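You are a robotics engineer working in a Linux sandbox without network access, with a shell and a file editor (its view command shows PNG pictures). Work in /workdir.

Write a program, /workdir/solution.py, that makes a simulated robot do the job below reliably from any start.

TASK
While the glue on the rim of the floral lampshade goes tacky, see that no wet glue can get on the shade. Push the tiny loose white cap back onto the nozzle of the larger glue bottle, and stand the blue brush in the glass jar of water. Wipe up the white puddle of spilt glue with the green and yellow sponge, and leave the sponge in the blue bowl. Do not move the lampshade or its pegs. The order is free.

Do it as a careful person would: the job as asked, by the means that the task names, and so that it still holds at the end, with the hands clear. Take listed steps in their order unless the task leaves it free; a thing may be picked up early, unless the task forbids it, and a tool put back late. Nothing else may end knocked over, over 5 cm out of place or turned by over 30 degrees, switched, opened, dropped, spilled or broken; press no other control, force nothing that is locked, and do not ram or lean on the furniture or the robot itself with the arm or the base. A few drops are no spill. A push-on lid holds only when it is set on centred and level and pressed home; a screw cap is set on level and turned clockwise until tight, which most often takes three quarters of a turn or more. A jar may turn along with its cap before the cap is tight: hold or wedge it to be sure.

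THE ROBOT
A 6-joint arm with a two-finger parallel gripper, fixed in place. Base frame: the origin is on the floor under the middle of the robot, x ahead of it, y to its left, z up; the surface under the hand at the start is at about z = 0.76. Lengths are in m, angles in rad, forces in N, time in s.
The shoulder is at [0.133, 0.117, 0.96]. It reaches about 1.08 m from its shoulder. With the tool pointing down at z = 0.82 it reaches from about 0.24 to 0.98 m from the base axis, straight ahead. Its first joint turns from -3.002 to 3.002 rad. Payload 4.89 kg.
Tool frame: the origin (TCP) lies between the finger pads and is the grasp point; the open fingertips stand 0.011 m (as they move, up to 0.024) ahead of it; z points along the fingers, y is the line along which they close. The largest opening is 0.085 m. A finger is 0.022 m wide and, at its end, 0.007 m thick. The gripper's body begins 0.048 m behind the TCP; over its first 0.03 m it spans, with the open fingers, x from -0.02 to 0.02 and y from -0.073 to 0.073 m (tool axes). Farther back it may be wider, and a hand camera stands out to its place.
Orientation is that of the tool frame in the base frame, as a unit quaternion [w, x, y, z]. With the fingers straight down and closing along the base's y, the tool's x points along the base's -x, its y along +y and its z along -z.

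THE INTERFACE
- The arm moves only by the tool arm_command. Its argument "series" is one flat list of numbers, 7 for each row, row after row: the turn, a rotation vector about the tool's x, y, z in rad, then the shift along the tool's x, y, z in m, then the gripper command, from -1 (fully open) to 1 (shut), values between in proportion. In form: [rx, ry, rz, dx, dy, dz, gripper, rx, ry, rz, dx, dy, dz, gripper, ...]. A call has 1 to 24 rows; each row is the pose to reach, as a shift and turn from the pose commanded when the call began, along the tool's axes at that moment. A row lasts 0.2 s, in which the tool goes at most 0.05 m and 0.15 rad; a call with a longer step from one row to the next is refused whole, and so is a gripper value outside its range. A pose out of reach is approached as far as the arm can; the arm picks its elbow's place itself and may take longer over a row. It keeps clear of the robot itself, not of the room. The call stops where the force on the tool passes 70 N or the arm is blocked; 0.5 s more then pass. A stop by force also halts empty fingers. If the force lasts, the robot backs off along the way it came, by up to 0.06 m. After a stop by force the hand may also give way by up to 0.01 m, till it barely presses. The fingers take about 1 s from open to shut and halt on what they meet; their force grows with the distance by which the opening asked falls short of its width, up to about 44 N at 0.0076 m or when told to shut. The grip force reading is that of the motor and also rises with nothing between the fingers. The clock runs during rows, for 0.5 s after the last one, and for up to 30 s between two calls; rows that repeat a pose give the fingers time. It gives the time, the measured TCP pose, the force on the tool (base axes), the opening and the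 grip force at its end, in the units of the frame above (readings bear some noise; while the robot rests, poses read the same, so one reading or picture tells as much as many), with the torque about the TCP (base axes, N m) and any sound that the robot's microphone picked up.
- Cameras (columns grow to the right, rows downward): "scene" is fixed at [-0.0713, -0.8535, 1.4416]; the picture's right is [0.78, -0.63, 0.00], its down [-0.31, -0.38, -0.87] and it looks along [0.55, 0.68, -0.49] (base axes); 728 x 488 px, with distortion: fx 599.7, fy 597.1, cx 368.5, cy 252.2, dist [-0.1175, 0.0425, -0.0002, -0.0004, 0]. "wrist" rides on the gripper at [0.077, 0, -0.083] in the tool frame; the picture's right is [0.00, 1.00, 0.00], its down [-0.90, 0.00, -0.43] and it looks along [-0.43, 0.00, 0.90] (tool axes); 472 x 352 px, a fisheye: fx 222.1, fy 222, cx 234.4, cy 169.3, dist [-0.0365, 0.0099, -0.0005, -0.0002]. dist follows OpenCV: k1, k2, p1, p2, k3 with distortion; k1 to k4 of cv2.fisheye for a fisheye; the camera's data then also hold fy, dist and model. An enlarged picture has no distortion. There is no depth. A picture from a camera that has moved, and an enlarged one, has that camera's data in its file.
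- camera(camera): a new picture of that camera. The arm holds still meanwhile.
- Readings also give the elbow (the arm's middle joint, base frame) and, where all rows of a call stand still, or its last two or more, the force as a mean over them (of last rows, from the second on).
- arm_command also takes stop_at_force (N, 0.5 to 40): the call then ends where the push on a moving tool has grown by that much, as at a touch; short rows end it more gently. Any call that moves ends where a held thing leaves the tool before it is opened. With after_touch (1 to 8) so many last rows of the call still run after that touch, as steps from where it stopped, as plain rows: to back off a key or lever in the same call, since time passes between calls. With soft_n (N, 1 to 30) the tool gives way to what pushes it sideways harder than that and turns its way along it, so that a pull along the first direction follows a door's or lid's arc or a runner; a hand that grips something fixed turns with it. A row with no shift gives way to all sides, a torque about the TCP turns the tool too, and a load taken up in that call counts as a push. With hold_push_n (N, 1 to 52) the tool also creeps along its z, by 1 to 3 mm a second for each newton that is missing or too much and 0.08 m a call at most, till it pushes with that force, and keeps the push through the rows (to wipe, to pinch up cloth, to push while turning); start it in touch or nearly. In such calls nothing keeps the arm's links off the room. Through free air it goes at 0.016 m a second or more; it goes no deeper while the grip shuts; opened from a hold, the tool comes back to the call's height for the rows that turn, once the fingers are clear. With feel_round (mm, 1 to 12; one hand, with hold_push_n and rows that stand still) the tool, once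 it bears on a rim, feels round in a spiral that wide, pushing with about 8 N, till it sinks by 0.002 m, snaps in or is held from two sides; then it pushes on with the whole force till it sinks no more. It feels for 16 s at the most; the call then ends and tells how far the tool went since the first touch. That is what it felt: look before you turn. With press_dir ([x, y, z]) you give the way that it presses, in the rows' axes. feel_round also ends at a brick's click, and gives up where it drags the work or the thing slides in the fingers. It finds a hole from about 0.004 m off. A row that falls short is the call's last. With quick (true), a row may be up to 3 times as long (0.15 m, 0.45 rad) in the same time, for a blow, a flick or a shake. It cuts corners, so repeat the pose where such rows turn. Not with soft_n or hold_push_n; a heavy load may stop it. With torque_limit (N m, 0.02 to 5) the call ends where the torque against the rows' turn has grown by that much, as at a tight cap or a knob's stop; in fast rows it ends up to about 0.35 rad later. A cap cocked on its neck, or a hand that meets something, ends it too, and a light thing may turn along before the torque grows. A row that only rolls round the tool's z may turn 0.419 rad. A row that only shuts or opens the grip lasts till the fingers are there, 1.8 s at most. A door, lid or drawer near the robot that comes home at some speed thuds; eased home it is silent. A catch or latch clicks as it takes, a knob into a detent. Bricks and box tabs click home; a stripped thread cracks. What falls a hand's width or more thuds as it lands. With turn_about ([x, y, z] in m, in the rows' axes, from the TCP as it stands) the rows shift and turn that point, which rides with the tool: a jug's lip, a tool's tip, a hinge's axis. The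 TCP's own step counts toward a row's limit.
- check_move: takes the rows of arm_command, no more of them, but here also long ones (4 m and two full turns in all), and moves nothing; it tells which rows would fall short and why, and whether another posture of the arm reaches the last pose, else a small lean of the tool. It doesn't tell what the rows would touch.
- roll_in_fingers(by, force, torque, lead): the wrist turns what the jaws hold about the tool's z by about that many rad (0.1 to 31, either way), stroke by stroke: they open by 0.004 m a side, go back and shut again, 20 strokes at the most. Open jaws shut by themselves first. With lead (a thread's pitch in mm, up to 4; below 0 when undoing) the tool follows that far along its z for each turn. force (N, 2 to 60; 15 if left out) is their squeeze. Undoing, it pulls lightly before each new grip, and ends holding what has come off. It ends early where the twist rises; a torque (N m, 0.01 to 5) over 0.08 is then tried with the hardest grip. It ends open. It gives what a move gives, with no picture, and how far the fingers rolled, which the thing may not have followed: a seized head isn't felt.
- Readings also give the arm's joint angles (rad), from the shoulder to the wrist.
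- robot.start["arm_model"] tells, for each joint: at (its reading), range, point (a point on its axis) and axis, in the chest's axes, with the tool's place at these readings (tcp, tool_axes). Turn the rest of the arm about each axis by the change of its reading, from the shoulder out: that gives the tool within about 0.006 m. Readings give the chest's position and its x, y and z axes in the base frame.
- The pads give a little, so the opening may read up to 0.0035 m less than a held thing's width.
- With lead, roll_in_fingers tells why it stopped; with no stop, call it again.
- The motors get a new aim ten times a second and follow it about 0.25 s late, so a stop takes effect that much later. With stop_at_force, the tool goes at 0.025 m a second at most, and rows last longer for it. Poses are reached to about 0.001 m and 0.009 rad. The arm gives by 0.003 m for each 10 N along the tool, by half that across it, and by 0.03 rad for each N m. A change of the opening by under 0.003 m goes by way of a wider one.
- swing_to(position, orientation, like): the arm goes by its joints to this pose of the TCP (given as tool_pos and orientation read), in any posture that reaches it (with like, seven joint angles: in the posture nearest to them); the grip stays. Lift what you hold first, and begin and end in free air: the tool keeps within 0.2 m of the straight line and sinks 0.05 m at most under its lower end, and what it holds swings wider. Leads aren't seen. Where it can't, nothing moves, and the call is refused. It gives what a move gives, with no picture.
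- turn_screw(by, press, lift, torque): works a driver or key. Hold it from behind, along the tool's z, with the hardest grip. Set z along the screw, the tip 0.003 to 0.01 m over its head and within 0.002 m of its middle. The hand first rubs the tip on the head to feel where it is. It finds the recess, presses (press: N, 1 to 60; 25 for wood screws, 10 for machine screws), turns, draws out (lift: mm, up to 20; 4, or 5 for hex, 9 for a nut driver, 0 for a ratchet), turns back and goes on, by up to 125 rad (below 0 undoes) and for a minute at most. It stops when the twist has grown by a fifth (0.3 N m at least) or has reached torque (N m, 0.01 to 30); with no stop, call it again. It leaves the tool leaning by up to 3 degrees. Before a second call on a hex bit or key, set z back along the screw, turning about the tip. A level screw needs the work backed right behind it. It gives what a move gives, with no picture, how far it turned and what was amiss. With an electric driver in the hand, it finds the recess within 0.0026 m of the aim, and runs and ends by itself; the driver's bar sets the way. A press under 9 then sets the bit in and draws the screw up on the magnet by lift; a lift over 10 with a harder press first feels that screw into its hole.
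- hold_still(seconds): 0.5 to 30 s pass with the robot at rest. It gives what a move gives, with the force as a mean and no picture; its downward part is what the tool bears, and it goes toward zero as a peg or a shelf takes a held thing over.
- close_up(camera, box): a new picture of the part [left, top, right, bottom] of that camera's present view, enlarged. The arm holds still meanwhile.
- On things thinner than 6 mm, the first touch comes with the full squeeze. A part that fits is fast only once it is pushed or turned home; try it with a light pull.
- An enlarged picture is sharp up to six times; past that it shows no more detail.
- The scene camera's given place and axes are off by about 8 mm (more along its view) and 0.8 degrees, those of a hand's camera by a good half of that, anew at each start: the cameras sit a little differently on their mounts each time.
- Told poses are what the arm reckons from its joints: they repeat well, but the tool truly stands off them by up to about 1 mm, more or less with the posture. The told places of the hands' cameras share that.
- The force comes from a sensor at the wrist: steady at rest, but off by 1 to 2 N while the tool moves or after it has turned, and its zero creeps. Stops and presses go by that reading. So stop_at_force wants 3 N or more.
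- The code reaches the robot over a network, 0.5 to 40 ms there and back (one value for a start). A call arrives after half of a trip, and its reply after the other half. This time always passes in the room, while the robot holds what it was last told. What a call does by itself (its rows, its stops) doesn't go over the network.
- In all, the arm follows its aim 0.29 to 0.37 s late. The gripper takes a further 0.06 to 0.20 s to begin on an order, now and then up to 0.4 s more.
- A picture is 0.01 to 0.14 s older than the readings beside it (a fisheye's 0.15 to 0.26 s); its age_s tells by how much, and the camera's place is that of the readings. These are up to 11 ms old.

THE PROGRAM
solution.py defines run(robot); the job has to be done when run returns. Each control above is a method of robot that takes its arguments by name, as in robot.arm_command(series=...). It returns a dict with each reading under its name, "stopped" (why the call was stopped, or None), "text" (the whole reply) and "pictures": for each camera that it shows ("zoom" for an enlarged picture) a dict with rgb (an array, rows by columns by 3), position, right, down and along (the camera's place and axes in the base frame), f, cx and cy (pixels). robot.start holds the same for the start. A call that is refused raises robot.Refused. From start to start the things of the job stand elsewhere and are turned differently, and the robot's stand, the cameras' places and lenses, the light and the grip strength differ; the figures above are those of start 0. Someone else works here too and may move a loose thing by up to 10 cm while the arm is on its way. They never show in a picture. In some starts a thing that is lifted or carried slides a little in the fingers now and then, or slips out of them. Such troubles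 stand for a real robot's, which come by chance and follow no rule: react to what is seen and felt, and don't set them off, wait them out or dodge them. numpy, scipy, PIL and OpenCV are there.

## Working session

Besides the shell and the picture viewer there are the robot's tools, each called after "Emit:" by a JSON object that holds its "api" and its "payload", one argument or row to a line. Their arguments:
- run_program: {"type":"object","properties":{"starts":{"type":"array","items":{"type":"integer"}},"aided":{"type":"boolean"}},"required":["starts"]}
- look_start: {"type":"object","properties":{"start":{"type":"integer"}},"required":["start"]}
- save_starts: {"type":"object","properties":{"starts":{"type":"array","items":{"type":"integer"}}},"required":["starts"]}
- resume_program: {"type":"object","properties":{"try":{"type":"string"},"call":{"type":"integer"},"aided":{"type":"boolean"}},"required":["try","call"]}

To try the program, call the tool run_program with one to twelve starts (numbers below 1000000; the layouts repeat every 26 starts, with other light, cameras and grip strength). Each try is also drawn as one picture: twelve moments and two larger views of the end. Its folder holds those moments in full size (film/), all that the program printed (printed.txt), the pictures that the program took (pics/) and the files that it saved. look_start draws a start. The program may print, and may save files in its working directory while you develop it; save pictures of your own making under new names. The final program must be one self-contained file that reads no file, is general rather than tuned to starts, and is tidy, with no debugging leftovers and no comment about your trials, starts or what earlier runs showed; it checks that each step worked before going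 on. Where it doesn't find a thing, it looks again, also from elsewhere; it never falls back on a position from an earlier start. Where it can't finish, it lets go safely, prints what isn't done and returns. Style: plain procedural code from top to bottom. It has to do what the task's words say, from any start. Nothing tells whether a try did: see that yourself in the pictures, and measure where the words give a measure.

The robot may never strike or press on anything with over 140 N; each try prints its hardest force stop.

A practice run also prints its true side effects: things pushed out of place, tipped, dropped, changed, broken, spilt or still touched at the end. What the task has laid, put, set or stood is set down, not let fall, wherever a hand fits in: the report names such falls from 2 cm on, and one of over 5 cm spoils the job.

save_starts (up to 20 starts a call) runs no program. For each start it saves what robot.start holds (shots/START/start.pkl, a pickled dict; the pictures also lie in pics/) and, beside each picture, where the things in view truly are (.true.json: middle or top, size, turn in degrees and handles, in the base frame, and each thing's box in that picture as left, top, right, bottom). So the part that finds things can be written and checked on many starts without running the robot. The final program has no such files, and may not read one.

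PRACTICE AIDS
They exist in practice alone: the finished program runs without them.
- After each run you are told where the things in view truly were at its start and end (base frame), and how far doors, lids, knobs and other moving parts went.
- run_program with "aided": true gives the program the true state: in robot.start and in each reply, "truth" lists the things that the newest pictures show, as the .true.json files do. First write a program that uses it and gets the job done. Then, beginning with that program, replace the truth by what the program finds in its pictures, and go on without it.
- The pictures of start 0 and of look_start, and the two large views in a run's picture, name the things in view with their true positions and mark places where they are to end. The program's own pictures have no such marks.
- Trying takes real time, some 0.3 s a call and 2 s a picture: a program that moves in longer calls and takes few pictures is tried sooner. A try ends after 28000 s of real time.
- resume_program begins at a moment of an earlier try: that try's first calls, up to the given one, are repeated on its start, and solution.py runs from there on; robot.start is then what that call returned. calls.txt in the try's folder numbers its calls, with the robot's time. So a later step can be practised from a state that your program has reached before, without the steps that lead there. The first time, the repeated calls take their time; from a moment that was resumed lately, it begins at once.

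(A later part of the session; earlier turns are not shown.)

```bash
cd /workdir && cat src/g_outline* src/h_spot*
```

```text
# ---------------------------------------------------------------- measuring round things by their outline

def rings(name, foot, axis=UP):
    """Circles about the thing's axis that give its shape."""
    height, radius = np.array(SHAPES[name]).T[..., None, None]
    across = unit(np.cross(axis, np.eye(3)[np.argmin(np.abs(axis))]))
    angle = np.linspace(0, 2 * np.pi, 32, endpoint=False)[:, None]
    return foot + height * axis + radius * (np.cos(angle) * across + np.sin(angle) * np.cross(axis, across))


def edges(pic, colour, blur):
    """As complex numbers: the way in which the tint grows at each pixel, and the doubled angle of any change in colour."""
    if (colour, blur) not in pic:
        image = np.dstack([tint(pic, colour), np.sqrt(pic['rgb'] * state['gain']) / 6])
        down, right = np.gradient(cv2.GaussianBlur(image, (0, 0), blur), axis=(0, 1))
        slope, faint = right + 1j * down, (0.2 / blur) ** 2
        pic[colour, blur] = np.dstack([slope[..., 0] / np.sqrt(np.abs(slope[..., 0]) ** 2 + faint),
                                       np.sum(slope ** 2, 2) / (np.sum(np.abs(slope) ** 2, 2) + faint)]).astype(np.complex64)
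    return pic[colour, blur]


def outline(pic, shape):
    """The pixels along the shape's outline that are in clear view, their inward normals, and their share."""
    corners = np.round(16 * np.clip(project(pic, shape), -999, 1999)).astype(np.int32)
    mask = np.zeros_like(pic['clear'])
    for pair in zip(corners, corners[1:]):
        cv2.fillConvexPoly(mask, cv2.convexHull(np.concatenate(pair)), 1, shift=4)
    contours = cv2.findContours(mask, cv2.RETR_EXTERNAL, cv2.CHAIN_APPROX_NONE)[0]
    contour = contours[0][:, 0] if contours else np.zeros((1, 2), int)
    normal = unit(np.roll(contour, -2, 0) - np.roll(contour, 2, 0))[:, ::-1] * (1, -1)
    shown = (pic['clear'][contour[:, 1], contour[:, 0]] > 0) & np.all((contour > 1) & (contour + 2 < mask.shape[::-1]), 1)
    return contour[shown], normal[shown], shown.mean()


def support(pic, shape, colour, blur):
    """How well the edges in the picture follow the outline of a shape of this tint, from 0 to 1."""
    pixels, normal, share = outline(pic, shape)
    slopes = edges(pic, colour, blur)[pixels[:, 1], pixels[:, 0]]
    growing, changing = (slopes * (normal @ (1, -1j))[:, None] ** (1, 2)).real.T
    return np.mean(np.maximum(growing, -0.5 * growing) + changing) / 2 if share > 0.5 else 0.0


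def fit_outline(pics, shape, colour, steps, rounds):
    """Adjusts the parameters of shape() from zero till its outline fits the pictures; gives them and how well it fits."""
    def misfit(values):
        return -np.mean([support(pic, shape(values), colour, blur) for pic, blur in zip(pics, blurs)])

    best, size = np.zeros(len(steps)), np.array(steps)
    middle = shape(best).mean((0, 1))
    for _ in range(rounds):
        blurs = [round(np.clip(0.5 * size[0] * pic['f'] / np.linalg.norm(middle - pic['position']), 1.5, 12))
                 for pic in pics]
        options = {'initial_simplex': np.vstack([best, best + np.diag(size)]), 'maxfev': 14 * len(best), 'xatol': 0, 'fatol': 0}
        best = minimize(misfit, best, method='Nelder-Mead', options=options).x
        size /= 2
    return best, -misfit(best)


# ---------------------------------------------------------------- where each thing is

def stands(thing):
    return thing['axis'][2] > 0.999


def fit_round(pics, name, thing, rounds, aloft=False):
    """Shifts a round thing till it fits the pictures; turns it unless it stands, and lifts and tips it if it is aloft."""
    half = SHAPES[name][-1][0] / 2

    def moved(values):
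        x, y, turn, z, tip = np.pad(values, (0, 5 - len(values)))
        axis = unit(Rotation.from_rotvec(turn / half * UP).apply(thing['axis']) + tip / half * UP)
        return {'at': thing['at'] + (x, y, z) + half * (thing['axis'] - axis), 'axis': axis}

    steps = np.full(5 if aloft else 2 if stands(thing) else 3, 0.0045)
    values, fit = fit_outline(pics, lambda values: rings(name, *moved(values).values()),
                              'aqua' if name == 'jar' else 'pale', steps, rounds)
    return dict(moved(values), fit=fit)


def fit_loose_cap(pics, cap):
    """A cap that has been dropped or pushed may stand, or lie any way round."""
    half = SHAPES['cap'][-1][0] / 2
    middle = (cap['at'] + half * cap['axis']) * (1, 1, 0) + TABLE * UP
    ways = [cap, {'at': middle, 'axis': UP}]
    ways += [{'at': middle + RESTS['cap'] * UP - half * axis, 'axis': axis} for axis in heading(np.arange(6) * np.pi / 3)]
    return max((fit_round(pics, 'cap', way, 2) for way in ways), key=lambda way: way['fit'])


def spot_round(pics, name, area):
    """Likely places of a round thing, judged by colour and outline in several pictures."""
    for colour, foot in round_candidates(pics, name, area)[:5]:
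        views = [pic for pic in pics if outline(pic, rings(name, foot))[2] > 0.7]
        views = sorted(views, key=lambda pic: np.linalg.norm(pic['position'] - foot))[:8]
        if views:
            views, thing = views[::1 + len(views) // 5], {'at': foot, 'axis': UP}
            thing = fit_loose_cap(views, thing) if name == 'cap' and name in state['last'] else fit_round(views, name, thing, 2)
            yield dict(thing, score=colour * thing['fit'] ** 2)


def spot_sponge(pics, area):
    for patch in patches(pics, 'green', 0.032, area):
        misfit = abs(patch['length'] - 0.091) + abs(patch['width'] - 0.062)
        if misfit < 0.035 and patch['area'] > 0.75 * patch['length'] * patch['width']:
            yield {'at': patch['at'], 'axis': heading(patch['yaw']), 'score': -misfit}


def handle_in_space(pics, area, heights):
    """The middle and the direction of the longest thin blue line that all the pictures show; None if there is none."""
    cells = np.array([grid(area, 0.002, TABLE + height) for height in heights])
    points = cells[np.array([top_view(pics, 'handle', level, 0, 3) for level in cells]) > 0.45]
    best, longest = None, 8
    for a, b in np.random.default_rng(0).choice(points, (300, 2)) if len(points) else ():
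        along = (points - a) @ unit(b - a)
        near = np.linalg.norm(points - a - np.outer(along, unit(b - a)), axis=1) < 0.005
        near &= np.abs(along - np.median(along[near])) < 0.09
        length = len(np.unique(along[near] // 0.005))
        if length > longest:
            best, longest = points[near], length
    return None if best is None else (best.mean(0), np.linalg.eigh(np.cov(best.T))[1][:, 2])


def blue_lines(pics, area):
    """The middle, direction and tint of thin blue lines: flat on the table and, in a close search, also propped up."""
    for patch in patches(pics, 'blue', 0.005, area):
        if 0.06 < patch['length'] < 0.17 and patch['area'] < 0.016 * patch['length']:
            yield patch['points'].mean(0), np.linalg.eigh(np.cov(patch['points'].T))[1][:, 2], 'blue'
    propped = area != AREA and handle_in_space(pics, area, np.arange(-0.008, 0.18, 0.004))
    if propped and propped[0][2] > TABLE + 0.009:
        yield *propped, 'handle'


def spot_brush(pics, area):
    """The blue handle is a thin line; the bristles are at the end where a thin pale stretch carries it on."""
    along, across = np.arange(-0.17, 0.17, 0.002), np.array([-0.003, 0, 0.003, -0.017, 0.017])
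    for middle, axis, colour in blue_lines(pics, area):
        for way in (axis, -axis):
            strip = middle + along[:, None, None] * way + across[:, None] * unit(np.cross(UP, way))
            pale, blue = top_view(pics, 'pale', strip), top_view(pics, colour, strip)[:, :3].max(1)
            head = pale[:, :3].max(1) - pale[:, 3:].mean(1) - blue
            fits = [head[i:i + 24].mean() + blue[i + 26:i + 90].mean() for i in range(len(along) - 90)]
            if max(fits) > 1:
                yield {'at': middle + along[np.argmax(fits)] * way, 'axis': way, 'score': max(fits)}


def spot_puddle(pics, area):
    """The puddle is white from all sides and has bare wood round it, like paper, but it has no corners."""
    for patch in patches(pics, 'white', 0.0, area):
        hull = cv2.contourArea(cv2.convexHull(patch['points'][:, :2].astype(np.float32)))
        rounded = 1 - hull / (patch['length'] * patch['width'])
        if 0.002 < patch['area'] < 0.014 and patch['length'] < 2 * patch['width']:
            cells = grid(around(patch['at'], patch['length'] / 2 + 0.03), 0.002)
            far = cKDTree(patch['points']).query(cells)[0]
            flat = top_view(pics, 'white', cells, 0.2)[far < 0.002].mean()
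            bare = np.maximum(top_view(pics, 'pale', cells, 0.7), top_view(pics, 'gaudy', cells, 0.7)) < 0.5
            if flat > 0.7 and bare[(far > 0.008) & (far < 0.022)].mean() > 0.65 and rounded > 0.15:
                yield {'at': patch['at'], 'glue': patch['points'], 'score': patch['area'] * rounded * flat}


def spot(pics, name, area=AREA):
    """Where the pictures suggest that the thing is, the likeliest place first."""
    if name in DISCS:
        found = spot_round(pics, name, area)
    else:
        found = {'sponge': spot_sponge, 'brush': spot_brush, 'puddle': spot_puddle}[name](pics, area)
    return sorted(found, key=lambda thing: -thing['score'])


def surface(name):
    """Points on the thing where it is thought to be."""
    thing = things[name]
    if name == 'puddle':
        return thing['glue']
    if name == 'sponge':
        block = combinations(np.linspace(-0.045, 0.045, 12), np.linspace(-0.03, 0.03, 8), (0.008, 0.02, 0.032))
        return thing['at'] + block @ np.array([thing['axis'], np.cross(UP, thing['axis']), UP])
    shape = rings(name, thing['at'], thing['axis'])
    bands = [np.linspace(a, b, 2 + int(np.abs(b - a).max() / 0.008)) for a, b in zip(shape, shape[1:])]
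    return np.concatenate(bands).reshape(-1, 3)


def ferrule_shift(pic, brush):
    """How far along the brush its blue handle begins from where it should; None if no such place shows."""
    along = np.arange(0, 0.1, 0.001)
    strip = brush['at'] + along[:, None, None] * brush['axis'] + np.zeros((1, 2, 3))
    blue = np.clip(sample(pic, tint(pic, 'blue'), strip)[0][:, 0], 0, 1)
    steps = [blue[i:i + 20].mean() - blue[i - 20:i].mean() for i in range(20, 80)]
    return along[20 + np.argmax(steps)] - FERRULE if max(steps) > 0.25 else None


def refine(zooms, name):
    """Fits the thing to each close-up of it; keeps the result and says so if the fits are good and agree."""
    thing, places = things[name], []
    if name == 'sponge':
        found = spot(zooms, name, around(thing['at'], 0.1))
        thing.update(*found[:1])
        return bool(found)
    if name == 'cap' and len(zooms) > 1:
        thing = fit_loose_cap(zooms, thing)
    if name == 'brush' and len(zooms) > 1 and surface(name)[:, 2].max() > TABLE + 0.014:
        thing = fit_round(zooms, name, thing, 4, aloft=True)
    for zoom in zooms:
        found = fit_round([zoom], name, thing, 5)
        shift = ferrule_shift(zoom, found) if name == 'brush' else 0
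        if found['fit'] < GOOD_FIT[name] or shift is None:
            return False
        places.append(found['at'] + shift * found['axis'])
    if np.linalg.norm(places[0] - places[-1]) > 0.008:
        return False
    things[name].update(at=np.mean(places, axis=0), axis=found['axis'])
    return True


def correct_hold(pic):
    """The brush may slide or swing between the pads; the outline of its head tells how it sits now."""
    held, frame = state['held'], axes(pic['pose'])
    pic = prepare(dict(pic, hand=hand_spheres(0.01)[:-2]))
    reach = ((0, 0, 0.02) - held['at']) @ held['axis']
    ways = []
    for slide, swing in combinations(np.arange(-0.03, 0.031, 0.0015), np.arange(-0.36, 0.37, 0.02)):
        axis = Rotation.from_rotvec((0, swing, 0)).apply(held['axis'])
        at = held['at'] + reach * held['axis'] - (reach + slide) * axis
        head = rings('brush', pic['pose'][:3] + frame @ at, frame @ axis)[:3]
        ways.append({'at': at, 'axis': axis, 'fit': support(pic, head, 'pale', 1.5) - abs(slide) - 0.1 * abs(swing)})
    return max(ways, key=lambda way: way['fit'])
```

```bash
cd /workdir && cat src/i_plan* src/j_look*
```

```text
# ---------------------------------------------------------------- keeping clear

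def footprint(name):
    known = surface(name)[:, :2]
    return np.linspace(known, known.mean(0), 8).reshape(-1, 2)


def busy_places():
    """A search tree of the places on the table where something is known to be."""
    return cKDTree(np.vstack([state['fixed'][:, :2], state['clutter'].data[:, :2], *map(footprint, things)]))


def apart_from(name, points, gap):
    """The points that do not belong to this thing."""
    beside = cKDTree(footprint(name)).query(points[:, :2])[0] > gap
    return points[beside | (points[:, 2] > surface(name)[:, 2].max() + 0.04)]


def map_obstacles(pics):
    """Keeps what stands on the table apart from the things of the job: tall things as columns, low ones as clutter."""
    points, cells = raised_points(pics), grid(AREA, 0.003, TABLE + 0.008)
    low = cells[np.maximum(top_view(pics, 'pale', cells, 0.2), top_view(pics, 'gaudy', cells, 0.2)) > 0.5]
    for name in things:
        points, low = apart_from(name, points, 0.016), apart_from(name, low, 0.012)
    points = points[cKDTree(points).query(points, 16)[0][:, -1] < 0.014]
    columns, which = np.unique(np.round(points[:, :2] / 0.006), axis=0, return_inverse=True)
    tops = ndimage.maximum(points[:, 2], which.ravel(), np.arange(len(columns)))
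    state['fixed'] = np.array([(*xy * 0.006, z) for xy, top in zip(columns, tops) for z in np.arange(top, TABLE, -0.012)])
    state['clutter'] = cKDTree(low)


def clearance(poses, spheres, skip=(), down=False):
    """The smallest gap round the arm and the tool's spheres at each pose, or -1 where the pose is out of reach.

    With `down`, the fingers and their load are meant to come close to the table.
    """
    links, reached = arm_spheres(poses)
    gaps = np.full(len(poses), -1.0)
    poses, links = poses[reached], links[reached]
    centres = np.concatenate([poses[:, None, :3] + spheres[:, :3] @ np.swapaxes(axes(poses), 1, 2), links], axis=1)
    radii = np.r_[spheres[:, 3], np.full(links.shape[1], 0.058)]
    solid = cKDTree(np.vstack([state['fixed']] + [surface(name) for name in things if name not in ('puddle', *skip)]))
    gap = np.minimum(solid.query(centres, distance_upper_bound=0.09)[0], WALL - centres[..., 1])
    gap = np.minimum(gap - radii, 0.03)
    low = centres[..., 2] < TABLE + 0.05
    soft = np.full(gap.shape, 1.0)
    soft[low] = state['clutter'].query(centres[low], distance_upper_bound=0.05)[0]
    gap = np.minimum(gap, np.maximum(soft - radii, 0) + 0.01)
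    front = down & (np.r_[spheres[:, 2], np.full(links.shape[1], -1)] > -0.03)
    gaps[reached] = np.minimum(gap, centres[..., 2] - radii - TABLE + front).min(axis=1)
    return gaps


def tool_spheres():
    return np.vstack([hand_spheres(max(state['opening'], state['reply']['grip_width'])), load_spheres()])


def route(goal):
    """The shortest clear way to the pose: straight, or up, across and down, if need be by way of the table's middle."""
    start, spheres = state['pose'], tool_spheres()
    ways = [[start, goal]]
    for height in np.arange(max(start[2], goal[2]), 1.3, 0.03):
        first, second = ([np.r_[place, height, pose[3:]] for place in (pose[:2], 0.88 * pose[:2], (pose[:2] + MIDDLE) / 2)]
                         for pose in (start, goal))
        middle = [np.r_[MIDDLE, height, pose[3], 0] for pose in (start, goal)]
        ways += [[start, a, b, goal] for a in first for b in second]
        ways += [[start, a, *middle, second[0], goal] for a in first]
    ends = clearance(np.array([start, goal]), spheres) - 0.003
    for way in sorted(ways, key=lambda way: np.linalg.norm(np.diff(way, axis=0)[:, :3], axis=1).sum()):
        path = np.concatenate([line(a, b, 0.015, 0.08) for a, b in zip(way, way[1:])])
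        away = [np.linalg.norm((path - end) * (1, 1, 0, 0.1, 0.1), axis=1) for end in (start, goal)]
        needed = np.clip(np.minimum(ends[0] + 0.2 * away[0], ends[1] + 0.2 * away[1]), -0.1, 0.024)
        if np.all(clearance(path, spheres) >= needed):
            return np.concatenate([line(a, b) for a, b in zip(way, way[1:])])
    return None


def travel(robot, goal):
    path = route(goal)
    stopped = 'there is no clear way' if path is None else follow(robot, path)
    state['free'] = state['pose'][2]
    if stopped:
        state['failed'].append(goal)
        raise Setback(f'a move ended early: {stopped}')


def rate(poses, spheres, skip, lift):
    """A cost for each pose that the hand is to come down onto from `lift` above: low where there is room."""
    gaps = clearance(poses, spheres, skip, down=True)
    free = gaps > 0.002
    free[free] = clearance(shifted(poses[free], lift * UP), spheres, skip, down=True) > 0.002
    return np.where(free, 200 * (0.025 - np.minimum(gaps, 0.025)), np.inf)


def choose(robot, poses, costs, lift):
    """The cheapest of the poses that the arm can really get to, by way of the place `lift` above it.

    Where something has gone wrong before, the hand would rather come from another side.
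    """
    costs = costs + 0.3 * np.abs(poses[:, 3] - state['pose'][3])
    for failed in state['failed']:
        costs += 2 * np.exp(-wrap(poses[:, 3] - failed[3]) ** 2) * (np.linalg.norm(poses[:, :2] - failed[:2], axis=1) < 0.03)
    for best in np.argsort(costs)[:30]:
        path = route(shifted(poses[best], lift * UP)) if np.isfinite(costs[best]) else None
        if path is not None:
            checked = np.vstack([path[::1 + len(path) // 21], path[-1], poses[best]])
            if 'would fall short' not in robot.check_move(series=rows(checked)):
                return poses[best]
    raise NoRoom('there is no room for the hand')


# ---------------------------------------------------------------- looking

def look_over_table(robot):
    """Takes a pair of pictures at each stop of a round high above the table."""
    pics = []
    for x, y, yaw, tilt in ROUND:
        stop = np.array([x, y, 1.16, yaw, tilt])
        pair = [shifted(stop, side * axes(stop)[:, 1]) for side in (-0.025, 0.025)]
        for pose in sorted(pair, key=lambda pose: np.linalg.norm(pose[:3] - state['pose'][:3])):
            if 'fixed' not in state:
                move(robot, pose)
            elif clearance(pose[None], tool_spheres())[0] > 0.02:
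                travel(robot, pose)
            else:
                continue
            pics.append(photo(robot))
    return pics


def look_at(robot, name, point, distance, earlier=()):
    """Takes a picture of the point from a free place with a clear line of sight, and from a new side."""
    sideways = 0.09 if state['held'] and state['held']['name'] == 'sponge' else 0.04
    offset = np.array([sideways, 0, distance - 0.083])
    poses = pose_for(point, offset, *combinations(YAWS, (0.0, -0.35, -0.7)).T)
    sight = np.c_[np.linspace(EYE, offset, 12)[1:-1], np.full(10, -0.002)]
    costs = rate(poses, np.vstack([tool_spheres(), sight]), [name], 0) + np.abs(poses[:, 4] + 0.35)
    for pic in earlier:
        costs += 3 * np.exp(-wrap(poses[:, 3] - pic['pose'][3]) ** 2)
    travel(robot, choose(robot, poses, costs, 0))
    return photo(robot)


def look_round(robot, name, point, distance, count):
    pics = []
    for _ in range(count):
        pics.append(look_at(robot, name, point, distance, pics))
    return pics


def measure(robot, name):
    """Looks closely at the thing from two sides; tells whether it is where it was thought to be."""
    points, zooms = surface(name), []
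    for _ in range(2):
        try:
            pic = look_at(robot, name, np.r_[points.mean(0)[:2], points[:, 2].max() - 0.02], 0.24, zooms)
        except NoRoom:
            return False
        zooms.append(enlarge(robot, pic, points, 0.025))
    return refine(zooms, name)


def search(robot, name):
    """Looks for a thing round the place where it was last, then all over the table."""
    if name in things:
        state['last'][name] = surface(name).mean(0)
    old, last = things.pop(name, None), state['last'].get(name)
    for area in [AREA] if last is None else [around(last, 0.22), AREA]:
        pics = []
        with suppress(NoRoom):
            pics = look_over_table(robot) if area == AREA else look_round(robot, name, np.r_[last[:2], TABLE + 0.05], 0.36, 3)
        for guess in spot(pics, name, area)[:3] if pics else ():
            things[name] = guess
            if name == 'puddle' or measure(robot, name):
                state['fixed'] = apart_from(name, state['fixed'], 0.016)
                return
            del things[name]
    if old:
        things[name] = old
    raise Setback(f'the {name} was not found')


def locate(robot, name):
    if name not in things or not measure(robot, name):
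        search(robot, name)


def hover_over(robot, name, plan, lift):
    """Hovers `lift` above the planned pose until a fresh look at the thing bears the plan out; gives that pose."""
    if name not in things:
        search(robot, name)
    borne_out = False
    for _ in range(6):
        pose = plan(robot, lift)
        travel(robot, shifted(pose, lift * UP))
        if borne_out:
            return pose
        before = things[name]['at']
        if not refine([enlarge(robot, photo(robot), surface(name), 0.025)], name):
            locate(robot, name)
        borne_out = np.linalg.norm(things[name]['at'] - before) < 0.008
        if borne_out and name == 'bottle' and pose[4] < -0.6:
            things[name]['at'] = before  # a flat look tells the distance poorly
    raise Setback(f'the {name} could not be made out from close by')


def confirm(robot, name, slack):
    """A last look before the fingers close or open: the thing must still be where the hand has come for it."""
    before = dict(things[name])
    found = refine([photo(robot)], name)
    if not found or np.linalg.norm(things[name]['at'] - before['at']) > slack:
        things[name] = before
        raise Setback(f'the {name} is not where it was')
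```

```bash
cd /workdir && cat src/k_jobs*
```

```text
# ---------------------------------------------------------------- taking and letting go

def branches(axis):
    """All the yaws at which the fingers close across this axis."""
    yaws = np.arctan2(axis[1], axis[0]) + np.pi * np.arange(-2, 3)
    return yaws[(yaws > YAWS[0]) & (yaws < YAWS[-1])]


def in_hand(thing, pose):
    """The thing's foot and axis in the tool frame, once the fingers have centred it."""
    at, axis = (thing['at'] - pose[:3]) @ axes(pose), thing['axis'] @ axes(pose)
    return {'at': at * (1, 0, 1), 'axis': axis if abs(axis[1]) > 0.7 else unit(axis * (1, 0, 1))}


def lowest(tilt):
    """The height of the TCP at which the shut fingertips just clear the table."""
    return TABLE + 0.001 + 0.024 * np.cos(tilt) + 0.011 * np.abs(np.sin(tilt))


def destination(name):
    """Where the foot of the cap or of the brush is to end, and the thing that takes it."""
    holder, height = ('bottle', 0.159) if name == 'cap' else ('jar', 0.005)
    return things[holder]['at'] + height * UP, holder


def carried():
    """The foot and the axis of what the hand holds, in the base frame."""
    pose, frame = measured()
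    return {'at': pose[:3] + frame @ state['held']['at'], 'axis': frame @ state['held']['axis']}


def close_on(robot, name, opening, least, most):
    """Grips the thing and checks by the width and the squeeze that it is between the fingers."""
    confirm(robot, name, 0.012)
    if not least < set_fingers(robot, opening) < most or state['reply']['gripper_force'] < 2:
        raise Setback(f'the fingers missed the {name}')
    state['held'] = dict(in_hand(things.pop(name), measured()[0]), name=name, least=least, tilt=state['pose'][4])


def let_go(robot):
    """Opens the fingers and remembers where the thing has left them."""
    name, place = state['held']['name'], carried()['at']
    state['held'], state['last'][name] = None, state['pose'][:3]
    if name == 'cap' and np.linalg.norm((place - things['bottle']['at'])[:2]) < 0.015:
        things['cap'] = {'at': destination('cap')[0], 'axis': UP}
    set_fingers(robot, max(state['reply']['grip_width'] + 0.022, 0.03))


def set_down(robot):
    """Lowers what the hand holds till it rests, lets it go and rises again."""
    above = state['pose']
    touch(robot, np.r_[above[:2], lowest(above[4]), above[3:]], 3)
    let_go(robot)
    move(robot, above, 0.02)


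def set_aside(robot):
    """Sets what the hand holds down on the barest part of the table."""
    held = state['held']
    tilt = np.arctan(held['axis'][2] / held['axis'][0]) if held['name'] == 'brush' else held['tilt']
    poses = combinations(np.arange(0.40, 0.62, 0.025), np.arange(-0.7, -0.1, 0.025), [lowest(tilt) + 0.02], YAWS[::2], [tilt])
    load = poses[:, None, :3] + load_spheres()[:, :3] @ np.swapaxes(axes(poses), 1, 2)
    room = np.minimum(busy_places().query(load[..., :2])[0].min(axis=1), 0.12)
    travel(robot, shifted(choose(robot, poses, rate(poses, tool_spheres(), [], 0.05) - 100 * room, 0.05), 0.05 * UP))
    set_down(robot)


# ---------------------------------------------------------------- the puddle and the sponge

def plan_sponge_grasp(robot, lift):
    sponge = things['sponge']
    yaw, askew, along, aside = combinations(branches(sponge['axis']), (0, -0.1, 0.1),
                                            (0, -0.008, 0.008, -0.016, 0.016), (0, -0.003, 0.003)).T
    poses = pose_for(sponge['at'] + 0.032 * UP, np.c_[along, aside, 0 * along], yaw + askew, 0.0)
    costs = 15 * np.abs(askew) + 200 * np.abs(along) + 400 * np.abs(aside)
    return choose(robot, poses, costs + rate(poses, hand_spheres(state['opening']), ['sponge'], lift), lift)


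def take_sponge(robot):
    set_fingers(robot, 0.076)
    pose = hover_over(robot, 'sponge', plan_sponge_grasp, 0.10)
    move(robot, shifted(pose, 0.03 * UP))
    if touch(robot, pose, 6, 0.005):
        raise Setback('the fingers met something on their way down round the sponge')
    close_on(robot, 'sponge', 0.045, 0.04, 0.055)
    move(robot, shifted(pose, 0.06 * UP))


def plan_wiping(robot, glue):
    """A loop of poses that rubs the sponge over as much of the glue as there is room for."""
    middle, loops, costs = np.r_[glue[:, :2].mean(0), TABLE + 0.031], [], []
    sponge = state['held']['at'] * (1, 0, 0)
    spots = combinations(np.arange(-0.072, 0.073, 0.008), np.arange(-0.072, 0.073, 0.008), (0,))
    for yaw in YAWS[::2]:
        frame = axes(np.array([0, 0, 0, yaw, 0]))
        local = ((glue - middle) @ frame)[:, :2]
        centre, half = (local.max(0) + local.min(0)) / 2, np.maximum(np.ptp(local, axis=0) / 2 - (0.032, 0.010), (0.004, 0.02))
        corners = centre + half * np.array([(0, 0), (1, -1), (1, 1), (-1, 1), (-1, -1), (0, 0)])
        wanted = np.concatenate([np.linspace(a, b, 12) for a, b in zip(corners, corners[1:])])
        poses = pose_for(middle + spots @ frame.T, sponge, np.full(len(spots), yaw), 0.0)
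        gaps = clearance(poses, tool_spheres(), down=True)
        free = gaps > 0.008
        if free.any():
            apart, nearest = cKDTree(spots[free, :2]).query(wanted)
            path = np.where(apart[:, None] < 0.006, wanted, spots[free, :2][nearest])
            missed = cKDTree(path / (0.04, 0.024)).query(local / (0.04, 0.024), p=np.inf)[0] > 1
            loops.append(pose_for(middle + path @ frame[:, :2].T, sponge, np.full(len(path), yaw), 0.0))
            costs.append(60 * missed.mean() - 100 * min(gaps[free][nearest].min(), 0.025))
    if not loops:
        raise NoRoom('there is no room for the sponge at the puddle')
    first = choose(robot, np.array([loop[0] for loop in loops]), np.array(costs), 0.05)
    return next(loop for loop in loops if np.array_equal(loop[0], first))


def rub(robot, glue):
    """Sets the sponge on the glue, lets it soak, and rubs it round slowly under a light push."""
    loop = plan_wiping(robot, glue)
    travel(robot, shifted(loop[0], 0.05 * UP))
    move(robot, shifted(loop[0], 0.028 * UP))
    if not touch(robot, shifted(loop[0], -0.006 * UP), 3):
        raise Setback('the sponge did not meet the table')
    loop[:, 2] = max(state['pose'][2] - 0.006, TABLE + 0.026)
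    move(robot, loop[0], 0.002)
    note(robot.hold_still(seconds=4))
    lengths = np.r_[0, np.cumsum(np.linalg.norm(np.diff(loop, axis=0), axis=1))]
    even = np.column_stack([np.interp(np.arange(0, lengths[-1], 0.004), lengths, part) for part in loop.T])
    stopped = follow(robot, np.tile(even, (3, 1)))
    if stopped:
        raise Setback(f'the wiping ended early: {stopped}')
    move(robot, shifted(state['pose'], 0.06 * UP), 0.02)


def glue_left(robot):
    """The pale specks and smears on the wood where the puddle was."""
    puddle = things['puddle']
    zoom = enlarge(robot, look_at(robot, 'puddle', puddle['at'], 0.28), puddle['glue'], 0.035)
    cells = grid(around(puddle['at'], 0.11), 0.001)
    pale, seen = sample(zoom, tint(zoom, 'pale'), cells)
    near = cKDTree(puddle['glue']).query(cells, distance_upper_bound=0.03)[0] < 0.025
    near &= seen & (state['clutter'].query(cells, distance_upper_bound=0.02)[0] > 0.015)
    return cells[near & (cv2.GaussianBlur(pale, (0, 0), 0.8) > np.percentile(pale[near], 30) + 0.8)]


def wipe_puddle(robot):
    if 'puddle' not in things:
        search(robot, 'puddle')
    if not state['held']:
        take_sponge(robot)
    puddle = things['puddle']
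    for _ in range(3):
        rub(robot, puddle.get('left', puddle['glue']))
        puddle['left'] = glue_left(robot)
        if len(puddle['left']) < 4:
            return
    raise Setback('there is still glue on the table')


def plan_sponge_release(robot, lift):
    yaw, tilt = combinations(YAWS, (0.0, -0.1, -0.2, -0.3)).T
    poses = pose_for(things['bowl']['at'] + 0.02 * UP, (state['held']['at'][0], 0, 0.016), yaw, tilt)
    return choose(robot, poses, rate(poses, hand_spheres(0.07), ['bowl'], lift) - 15 * tilt, lift)


def sponge_in_bowl(robot):
    """The sponge is green or, once soaked, pale; either way it hides the blue of the bowl's bottom."""
    bowl = things['bowl']['at']
    pics, cells = look_round(robot, 'bowl', bowl + 0.045 * UP, 0.22, 2), grid(around(bowl, 0.02), 0.002, TABLE + 0.045)
    light = np.maximum(top_view(pics, 'pale', cells), top_view(pics, 'green', cells))
    return np.mean((light > 0.3) & (top_view(pics, 'blue', cells, 1) < 0.6)) > 0.6


def leave_sponge(robot):
    if 'bowl' not in things:
        search(robot, 'bowl')
    if not state['held']:
        if 'sponge' not in things and sponge_in_bowl(robot):
            return
        take_sponge(robot)
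    pose = hover_over(robot, 'bowl', plan_sponge_release, 0.075)
    move(robot, shifted(pose, 0.055 * UP))
    touch(robot, shifted(pose, -0.002 * UP), 3, 0.005)
    confirm(robot, 'bowl', 0.015)
    let_go(robot)
    move(robot, shifted(pose, 0.10 * UP))
    if not sponge_in_bowl(robot):
        raise Setback('the sponge does not show in the bowl')


# ---------------------------------------------------------------- the cap and the brush

def deliveries(name, held):
    """The poses that stand the thing, so held, upright where it is to go, and their costs.

    With its camera raised the hand would hide the place.
    """
    place, holder = destination(name)
    tilt = np.arctan2(held['axis'][0], -held['axis'][2])
    poses = pose_for(place, held['at'], YAWS, tilt)
    if held['axis'][1] or abs(tilt) > 1.45:
        return poses, np.full(len(poses), np.inf)
    return poses, 10 * max(tilt, 0) + rate(poses, hand_spheres(0.03), [name] + [holder] * (name == 'cap'), RAISED_BY[name])


def plan_delivery(robot, lift):
    return choose(robot, *deliveries(state['held']['name'], state['held']), lift)


def pinches(name):
    """The poses in which the fingers can pinch the cap or the brush, and their costs. A lying cap also goes by its ends."""
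    thing = things[name]
    if stands(thing):
        yaw, tilt = combinations(YAWS, np.radians(np.arange(-30, 31, 10))).T
        poses = pose_for(thing['at'], (0, 0, 0.018), yaw, tilt)
        poses[:, 2] = lowest(tilt) + 0.002
        return poses, 3 * np.abs(tilt)
    yaws, tilts = branches(thing['axis']), np.radians([-50, -40, -30, -20, -10, 10, 20, 30, 40, 50])
    ways = combinations(yaws, (0, -0.2, 0.2), tilts, PINCHED_AT[name], [-0.009])
    if name == 'cap':
        ways = np.vstack([ways, combinations(yaws, (1.4, 1.57, 1.74), (-0.26, -0.17, 0.17, 0.26), [0.0145], [0.006])])
    yaw, askew, tilt, along, edge = ways.T
    place = thing['at'] + np.outer(along, thing['axis'])
    poses = pose_for(place, np.outer(np.sign(tilt) * edge, (1, 0, 0)) + (0, 0, 0.022), yaw + askew, tilt)
    poses[:, 2] = lowest(tilt) + np.maximum(place[:, 2] - TABLE - RESTS[name] - 0.004, 0)
    return poses, 3 * np.abs(tilt - 0.7) + 30 * np.abs(along - PINCHED_AT[name][0]) + 10 * np.abs(np.sin(2 * askew))


def plan_pinch(robot, name, lift):
    """A grasp that leaves room for the hand both here and where the thing is to go.

    Failing that, any grasp will do by which the thing can be taken out into the open.
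    """
    poses, costs = pinches(name)
    costs += rate(poses, hand_spheres(state['opening']), [name], lift)
    later = {}
    for i in np.flatnonzero(np.isfinite(costs)):
        held = in_hand(things[name], poses[i])
        kind = tuple(np.round(np.r_[held['at'] / 0.002, held['axis'] / 0.05]))
        if kind not in later:
            later[kind] = min(deliveries(name, held)[1].min(), 50)
        costs[i] += later[kind]
    return choose(robot, poses, costs, lift)


def pinch(robot, name, least, most):
    set_fingers(robot, 0.036)
    pose = hover_over(robot, name, lambda robot, lift: plan_pinch(robot, name, lift), 0.07)
    above, below, step = (0.03, 0, 0.004) if stands(things[name]) else (0.016, 0.005, 0.002)
    move(robot, shifted(pose, above * UP))
    if touch(robot, shifted(pose, -below * UP), 4, step):
        if state['pose'][2] > pose[2] + 0.003:
            raise Setback(f'the fingers met something on their way down round the {name}')
        pose[2] = state['pose'][2] + 0.001
    move(robot, pose)
    close_on(robot, name, 0.0, least, most)
    move(robot, shifted(pose, 0.06 * UP), 0.03)


def set_cap_on(robot):
    """Lowers the held cap over the nozzle, pushes it down and lets it go."""
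    pose = hover_over(robot, 'bottle', plan_delivery, RAISED_BY['cap'])
    move(robot, shifted(pose, 0.028 * UP))
    note(robot.hold_still(seconds=0.5))
    pose = shifted(pose, (state['pose'] - measured()[0])[:3] * (1, 1, 0))
    move(robot, shifted(pose, 0.028 * UP))
    state['heard'] = ''
    if not touch(robot, shifted(pose, -0.008 * UP), 4, 0.002):
        raise Setback('the cap did not meet the nozzle')
    if state['pose'][2] > pose[2] + 0.012:
        raise Setback('the cap met the nozzle off centre')
    touch(robot, shifted(state['pose'], -0.016 * UP), 22, 0.001)
    move(robot, shifted(state['pose'], 0.001 * UP))
    let_go(robot)
    move(robot, shifted(pose, 0.06 * UP))


def plan_press(robot, lift):
    yaw, tilt = combinations(YAWS, (0.0, -0.15, -0.3)).T
    poses = pose_for(destination('cap')[0] + SHAPES['cap'][-1][0] * UP, (0, 0, 0.024), yaw, tilt)
    return choose(robot, poses, rate(poses, hand_spheres(0.0), ['cap', 'bottle'], lift) - 15 * tilt, lift)


def press_cap(robot):
    """Presses a cap that sits loose on the nozzle home with the shut fingertips."""
    set_fingers(robot, 0.0)
    pose = hover_over(robot, 'bottle', plan_press, 0.04)
    there = touch(robot, shifted(pose, -0.005 * UP), 4, 0.002)
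    if there:
        touch(robot, shifted(state['pose'], -0.018 * UP), 25, 0.001)
    move(robot, shifted(pose, 0.05 * UP), 0.02)
    if not there:
        del things['cap']
        raise Setback('the cap is not on the nozzle')


def cap_bottle(robot):
    if 'cap' not in things or things['cap']['at'][2] < TABLE + 0.1:
        if not state['held']:
            locate(robot, 'bottle')
            pinch(robot, 'cap', 0.011, 0.031)
        set_cap_on(robot)
    if 'snap' not in state['heard']:
        press_cap(robot)
    if 'snap' not in state['heard']:
        raise Setback('the cap did not snap home')


def brush_in_jar(robot):
    """Looks from three sides for the handle above the jar's rim; it must lead down into the jar."""
    jar = things['jar']['at']
    pics = look_round(robot, 'brush', jar + 0.12 * UP, 0.27, 3)
    handle = []
    for height in np.arange(0.105, 0.16, 0.01):
        cells = grid(around(jar, 0.07), 0.001, TABLE + height)
        blue = top_view(pics, 'blue', cells, 0) + top_view(pics, 'blue', cells, 0.5)
        if blue.max() > 0.5:
            handle.append(cells[blue > 0.8 * blue.max()].mean(0))
    if len(handle) < 3:
        return False
    axis = unit(handle[-1] - handle[0])
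    foot = handle[0] - axis * (handle[0][2] - TABLE - 0.005) / axis[2]
    inside = np.linalg.norm(((foot + handle[0]) / 2 - jar)[:2]) < 0.03
    if inside:
        things['brush'] = {'at': foot, 'axis': axis}
    return inside


def stand_brush(robot):
    if 'jar' not in things:
        search(robot, 'jar')
    if not state['held']:
        if 'brush' not in things and brush_in_jar(robot):
            return
        pinch(robot, 'brush', 0.004, 0.011)
    pose = hover_over(robot, 'jar', plan_delivery, RAISED_BY['brush'])
    if not -0.010 < (ferrule_shift(photo(robot), carried()) or 0) < 0.007:
        raise Setback('the brush has slid in the fingers')
    if touch(robot, shifted(pose, 0.02 * UP), 3, 0.005):
        raise Setback('the brush met something on its way into the jar')
    if touch(robot, shifted(pose, -0.006 * UP), 3, 0.002):
        move(robot, shifted(state['pose'], 0.001 * UP))
    confirm(robot, 'jar', 0.012)
    let_go(robot)
    move(robot, shifted(state['pose'], 0.06 * UP - 0.07 * axes(pose)[:, 2]), 0.02)
    if not brush_in_jar(robot):
        raise Setback('the brush does not show in the jar')


# ---------------------------------------------------------------- the whole job

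def survey(robot):
    move(robot, np.r_[state['pose'][:2], 1.16, 0, 0])
    pics = look_over_table(robot)
    calibrate(pics)
    pics = [prepare(pic) for pic in pics]
    balance_colours(pics)
    for name in ('bottle', 'jar', 'bowl', 'sponge', 'brush', 'cap', 'puddle'):
        for guess in spot(pics, name)[:1]:
            things[name] = guess
    map_obstacles(pics)


def withdraw(robot):
    travel(robot, np.r_[MIDDLE, 1.16, 0, 0])


def recover(robot):
    """After a setback, opens the fingers unless they hold something and rises to where the hand last travelled."""
    note(robot.hold_still(seconds=1))
    state['failed'].append(state['pose'])
    if slipped():
        let_go(robot)
    elif not state['held']:
        set_fingers(robot, max(state['opening'], 0.036))
    follow(robot, line(state['pose'], shifted(state['pose'], max(state['free'] - state['pose'][2], 0) * UP), 0.02))


def works(robot, step):
    try:
        step(robot)
        return True
    except (Setback, robot.Refused) as setback:
        print(f'Setback: {setback}')
        recover(robot)
        return False


def free_hand(robot):
    for step in (set_aside, set_aside, set_down):
        if state['held']:
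            works(robot, step)


def attempt(robot, step):
    """Tries a step until it works. A cap or a brush that has failed twice in one grasp is set down and taken anew."""
    for _ in range(8):
        held = state['held']
        if works(robot, step):
            return True
        if held and held is state['held'] and held['name'] != 'sponge':
            free_hand(robot)
    return False


def run(robot):
    state.update(arm=measure_arm(robot.start), reply=robot.start, pose=np.zeros(5), opening=WIDE, heard='',
                 mount=np.zeros(6), held=None, last={}, failed=[], free=TABLE)
    state['pose'], state['frame'] = measured()
    jobs = {wipe_puddle: 'wiping up the puddle', leave_sponge: 'leaving the sponge in the bowl',
            cap_bottle: 'capping the bottle', stand_brush: 'standing the brush in the jar'}
    if attempt(robot, survey):
        for step in list(jobs):
            if attempt(robot, step):
                del jobs[step]
            if step is not wipe_puddle:
                free_hand(robot)
        works(robot, withdraw)
    print('Not done: ' + ', '.join(jobs.values()) if jobs else 'All done.')
```

```bash
cd /workdir && cat dev/t35.py && cat dev/hooks.py && cat dev/env.py && cat dev/edit.py && ls runs | tail -30
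```

```text
exec(open('/workdir/dev/env.py').read())
ims=[]
for s,D in data(sys.argv[1]):
    balance_colours(D['pics']); out=[]
    for p in D['photos']:
        h=p['held']
        if h and h['name']=='brush':
            p=prepare(dict(p)); R=axes(p['pose']); b={'at':p['pose'][:3]+R@h['at'],'axis':R@h['axis']}
            if abs(b['axis'][2])<0.97: continue
            f=ferrule_shift(p,b); out.append(f and round(f*1000))
            if s==212:
                im=cv2.resize(p['rgb'],None,fx=2,fy=2)
                for d in (0,FERRULE,0.1): cv2.circle(im,tuple((project(p,b['at']+d*b['axis'])*2+0.5).astype(int)),3,(255,0,0),1)
                ims.append(im[:,310:630])
    print(s,out)
if ims: cv2.imwrite('dev/m.png',np.hstack(ims)[...,::-1])


# ======================= development hooks (not part of the final program)
import pickle as _pickle, time as _time, traceback as _tb
_TN = {'bowl': 'water bowl', 'jar': 'brush jar', 'bottle': 'large glue bottle', 'cap': 'nozzle cap', 'sponge': 'sponge', 'brush': 'glue brush'}
_D = {'truth': {}, 'records': [], 'pics': [], 'zooms': [], 'photos': [], 'last': {}, 'inhand': None}
_LOG = open('log.txt', 'w')
def _log(*a):
    print('%6.1f' % state['reply'].get('t', 0), *a, file=_LOG, flush=True)
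def _r(v, k=1000): return np.round(np.asarray(v, float) * k, 1).tolist()
def _slim(p): return {k: v for k, v in p.items() if k in ('position', 'right', 'down', 'along', 'f', 'cx', 'cy', 'fy', 'dist', 'model', 'rgb', 'pose', 'hand')}
class _Robot:
    def __init__(s, r): s._r = r; s.start = r.start; s.Refused = r.Refused; s.n = 0
    def __getattr__(s, n):
        f = getattr(s._r, n)
        def g(**k):
            r = f(**k); s.n += 1
            if n == 'arm_command':
                _log('  #%d rows %d' % (s.n, len(k['series']) // 7), r['tool_pos'], 'F', r['contact_force'], 'w', r['grip_width'], 'gf', r['gripper_force'], (r['stopped'] or '')[:150], r.get('heard') or '', 'q', r.get('joint angles'), 'elbow', r.get('elbow'))
            if n == 'check_move' and 'would fall short' in r: _log('   short', str(r['would fall short'])[:200])
            for t in r.get('truth') or []:
                _D['truth'][t['name']] = t
                if t['name'] == 'peg lever':
                    key = tuple(np.round(np.array(t['pivot']) / 0.02).astype(int)); o = _D.setdefault('pegs', {}).get(key)
                    if o is not None and (abs(o['now'] - t['now']) > 0.5 or np.abs(np.array(o['pivot']) - t['pivot']).max() > 0.0015): _log('    PEG', o['pivot'], o['now'], '->', t['pivot'], t['now'], s.n)
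                    _D['pegs'][key] = t
                c = np.array(t['centre']); held = state.get('held')
                if held and _TN[held['name']] == t['name']:
                    _D['last'].pop(t['name'], None); continue
                if t['name'] in _TN.values() or t['name'] in ('tucking tool', 'double-sided tape roll', 'floral lampshade', 'lampshade kit box'):
                    o = _D['last'].get(t['name'])
                    if o is None or np.linalg.norm(o - c) > 0.0025:
                        if o is not None: _log('    MOVED', t['name'], o.tolist(), '->', t['centre'], 'yaw', t.get('yaw'), 'tilt', t.get('tilt'), 'call', s.n, n)
                        _D['last'][t['name']] = c
            return r
        return g
_print = print
def print(*a, **k):
    _print(*a, **k)
    if not k: _log('!!', *a)
def _err(name):
    t = _D['truth'].get(_TN.get(name)); th = things.get(name)
    if not t or not th: return ''
    mid = th['at'] + (SHAPES[name][-1][0] / 2 * th['axis'] if name in ('cap', 'brush') else 0)
    return 'err %s' % _r((mid - t['centre'])[:3 if name in ('cap', 'brush') else 2])
_fit_round = fit_round
def fit_round(*a, **k):
    r = _fit_round(*a, **k); state['fits'] = (state.get('fits') or []) + [r['fit']]; return r
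_enlarge = enlarge
def enlarge(robot, *a, **k):
    z = _enlarge(robot, *a, **k)
    _D['zooms'].append(dict(_slim(z), n=robot.n, truth=dict(_D['truth']), held=state['held'] and dict(state['held']))); return z
_photo = photo
def photo(robot):
    z = _photo(robot)
    held = state['held']
    if held:
        t = _D['truth'].get(_TN[held['name']]); p, R = measured()
        if t:
            mid = held['at'] + (SHAPES[held['name']][-1][0] / 2 * held['axis'] if held['name'] != 'sponge' else 0.016 * np.array([0, 0, -1]))
            _log('    in hand', held['name'], 'off', _r(R.T @ (np.array(t['centre']) - p[:3]) - mid), 'tilt', t.get('tilt'), 'yaw', t.get('yaw'), 'hand', np.round(np.degrees(p[3:])).tolist(), 'n', robot.n)
    if held and held['name'] == 'cap' and state['pose'][2] > 0.95: _D['photos'].append(dict(_slim(z), n=robot.n, truth=dict(_D['truth']), held=dict(held)))
    elif 'fixed' in state: _D['photos'].append(dict(_slim(z), n=robot.n, truth=dict(_D['truth']), held=held and dict(held)))
    return z
_refine = refine
def refine(zooms, name, *a, **k):
    before = dict(things[name]); state['fits'] = None; t = _time.process_time()
    ok = _refine(zooms, name, *a, **k)
    _log('refine', name, len(zooms), ok, None if state['fits'] is None else np.round(state['fits'], 2), _err(name), 'pose', np.round(state['pose'], 2).tolist(), 'cpu %.1f' % (_time.process_time() - t))
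    _D['records'].append(dict(name=name, zooms=[_slim(z) for z in zooms], before=before, after=dict(things[name]), ok=ok, truth=dict(_D['truth']), held=state['held'] and dict(state['held'])))
    return ok
def _wrap(fn, show=None):
    f = globals()[fn]
    def g(*a, **k):
        t = _time.process_time()
        _log('>', fn, *[x for x in a if isinstance(x, (str, int, float))])
        r = f(*a, **k)
        if show: _log('<', fn, show(r), 'cpu %.1f' % (_time.process_time() - t))
        return r
    g.__name__ = fn; globals()[fn] = g
for _f in ('search', 'measure', 'rub', 'wipe_puddle', 'cap_bottle', 'stand_brush', 'close_on', 'let_go', 'recover', 'leave_sponge', 'press_cap', 'set_aside', 'confirm'): _wrap(_f)
_wrap('glue_left', len); _wrap('sponge_in_bowl', str); _wrap('set_down'); _wrap('brush_in_jar', lambda r: (r, 'brush' in things and _err('brush')))
_wrap('choose', lambda p: '%s gap %s' % (np.round(p, 3).tolist(), ''))
_wrap('calibrate', lambda e: '%s res %.2f' % (_r(state['mount']), e * 1000))
_map = map_obstacles
def map_obstacles(pics):
    _map(pics); _D['pics'] = [_slim(p) for p in pics]; _D['truth0'] = dict(_D['truth'])
    _log('things', {n: (round(float(t['score']), 2), _err(n)) for n, t in things.items()})
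_run = run
import sys as _sys
_F = []
_follow = follow
def follow(robot, poses, **o):
    h = state['held']; callers = [_sys._getframe(i).f_code.co_name for i in (1, 2, 3)]
    for f in list(_F):
        if f[0] == 'drop' and h and h['name'] == f[1] and f[2] in callers and (len(poses) > 2 or f[2] == "pinch"):
            _F.remove(f); _follow(robot, poses[:max(1, int(len(poses) * float(f[3])))], **o)
            robot.arm_command(series=[0] * 6 + [1 - 2 * min(state['reply']['grip_width'] + 0.022, WIDE) / WIDE])
            note(robot.arm_command(series=[0] * 6 + [1 - 2 * state['opening'] / WIDE])); _log('FAULT', f, state['pose'], 'slipped', slipped())
            return 'the thing has left the fingers'
        if f[0] == 'place' and h and h['name'] == f[1] and 'travel' in callers:
            _F.remove(f); ref = np.array(_D['truth'][f[2].replace('_', ' ')]['centre']); tgt = np.r_[ref[:2] + (float(f[3]), float(f[4])), TABLE + float(f[5])]
            ps = pose_for(tgt, h['at'] + SHAPES[h['name']][-1][0] / 2 * h['axis'], YAWS, h['tilt'] + float(f[6]))
            travel(robot, choose(robot, ps, rate(ps, hand_spheres(0.03), [], 0) + 5 * np.abs(wrap(YAWS - float(f[7]))), 0))
            robot.arm_command(series=[0] * 6 + [0.0]); robot.hold_still(seconds=1.5); note(robot.arm_command(series=[0] * 6 + [1])); _log('FAULT', f, np.round(state['pose'], 2))
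            return 'the thing has left the fingers'
        if f[0] == 'weak' and o.get('stop_at_force') == 22:
            _F.remove(f); _log('FAULT', f); return 'force'
    return _follow(robot, poses, **o)
_hover = hover_over
def hover_over(robot, name, plan, lift):
    h = state['held']
    for f in list(_F):
        if f[0] == 'moved' and f[1] == name:
            _F.remove(f); things[name] = dict(things[name], at=things[name]['at'] + (float(f[2]), float(f[3]), 0)); _log('FAULT', f)
        if f[0] == 'slide' and h and f[1] == h['name']:
            _F.remove(f); piv = h['at'] + PINCHED_AT[h['name']][0] * h['axis']; R = Rotation.from_rotvec([0, np.radians(float(f[4])), 0]).as_matrix()
            h['at'], h['axis'] = piv + R @ (h['at'] - piv) + (float(f[2]), 0, float(f[3])), R @ h['axis']; _log('FAULT', f)
    return _hover(robot, name, plan, lift)
def run(robot):
    _F.extend(f.split(',') for f in globals().get('_FAULTS', {}).get(round(float(robot.start['pictures']['scene']['position'][0]), 4), []))
    for f in _F:
        if f[0] == 'skip':
            for n in f[1:]: globals()[n] = (lambda: lambda robot: None)()
    try:
        _run(_Robot(robot))
    except Exception:
        print(_tb.format_exc()[-600:]); _log(_tb.format_exc())
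    _pickle.dump(dict(start=robot.start, pics=_D['pics'], truth=_D.get('truth0'), records=_D['records'], zooms=_D['zooms'], photos=_D['photos'], mount=state['mount'], gain=state.get('gain')), open('data.pkl', 'wb'))
"""exec this: loads src parts, gives data(pattern) generator with calibrated pics"""
import glob, pickle, os, time, sys
sys.path.insert(0,'/workdir/dev')
from ld import grid as sheet
for _f in sorted(glob.glob('/workdir/src/*.py')): exec(compile(open(_f).read(),_f,'exec'))
def data(pat, only=None):
    for d in sorted(glob.glob(pat),key=lambda s:int(s.split('start')[-1])):
        s=int(d.split('start')[-1])
        if only and s not in only: continue
        D=pickle.load(open(d+'/data.pkl','rb')); state.clear(); things.clear(); state['held']=None; state['last']={}; state['failed']=[]
        state['arm']=measure_arm(D['start'])
        for p in D['pics']:
            if 'pose' not in p:
                R=p['R']; p['pose']=np.r_[p['p'],np.arctan2(-R[0,1],R[1,1]),np.arctan2(R[2,0],-R[2,2])]; p['width']=0.085
            if 'hand' not in p: p['hand']=hand_spheres(p['width'])[:-2]
        if 'mount' in D and int(d.split('/')[-1][:3])>16: state['mount']=D['mount']
        elif os.path.exists(d+'/mount2.npy'): state['mount']=np.load(d+'/mount2.npy')
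        else:
            state['mount']=np.zeros(6); t=time.time(); e=calibrate([prepare(p) for p in D['pics']]); np.save(d+'/mount2.npy',state['mount'])
            print('calibrated',s,np.round(state['mount']*1000,1),'%.2f'%(e*1000),'%.1fs'%(time.time()-t))
        for p in D['pics']: prepare(p)
        yield s,D
def turbo(v,lo,hi):
    return cv2.applyColorMap(np.clip((v-lo)/(hi-lo)*255,0,255).astype(np.uint8),cv2.COLORMAP_TURBO)[...,::-1].copy()
class Fake:
    class Refused(Exception): pass
    def check_move(s,series): return {}
def world(pat, only=None, fresh=False):
    for d in sorted(glob.glob(pat),key=lambda s:int(s.split('start')[-1])):
        if only and int(d.split('start')[-1]) not in only: continue
        for s,D in data(d):
            pics=D['pics']; balance_colours(pics)
            if os.path.exists(d+'/world.pkl') and not fresh:
                things.update(pickle.load(open(d+'/world.pkl','rb'))[1])
            else:
                for name in ('bottle','jar','bowl','sponge','brush','cap','puddle'):
                    for g in spot(pics,name)[:1]: things[name]=g
                pickle.dump((None,dict(things)),open(d+'/world.pkl','wb'))
            map_obstacles(pics)
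            state.update(pose=np.array([0.5,-0.4,1.1,0,0.]),opening=0.036,reply={'grip_width':0.036}); state['frame']=axes(state['pose'])
            yield s,D
def sub(path, old, new, count=1):
    s=open(path).read(); assert old in s, (path, old[:60]); open(path,'w').write(s.replace(old,new,count))
def between(path, start, end, new):
    s=open(path).read(); i=s.index(start); j=s.index(end,i+1) if end else len(s); open(path,'w').write(s[:i]+new+s[j:])
020_start21
021_start23
021_start25
021_start8
021_start9
022_start127
022_start138
023_start127
024_start127
025_start127
026_start127
027_start11
027_start12
027_start14
027_start15
027_start23
027_start8
028_start11
028_start12
028_start14
028_start23
028_start24
029_start209
029_start212
029_start213
029_start214
029_start218
029_start230
029_start232
029_start233
```

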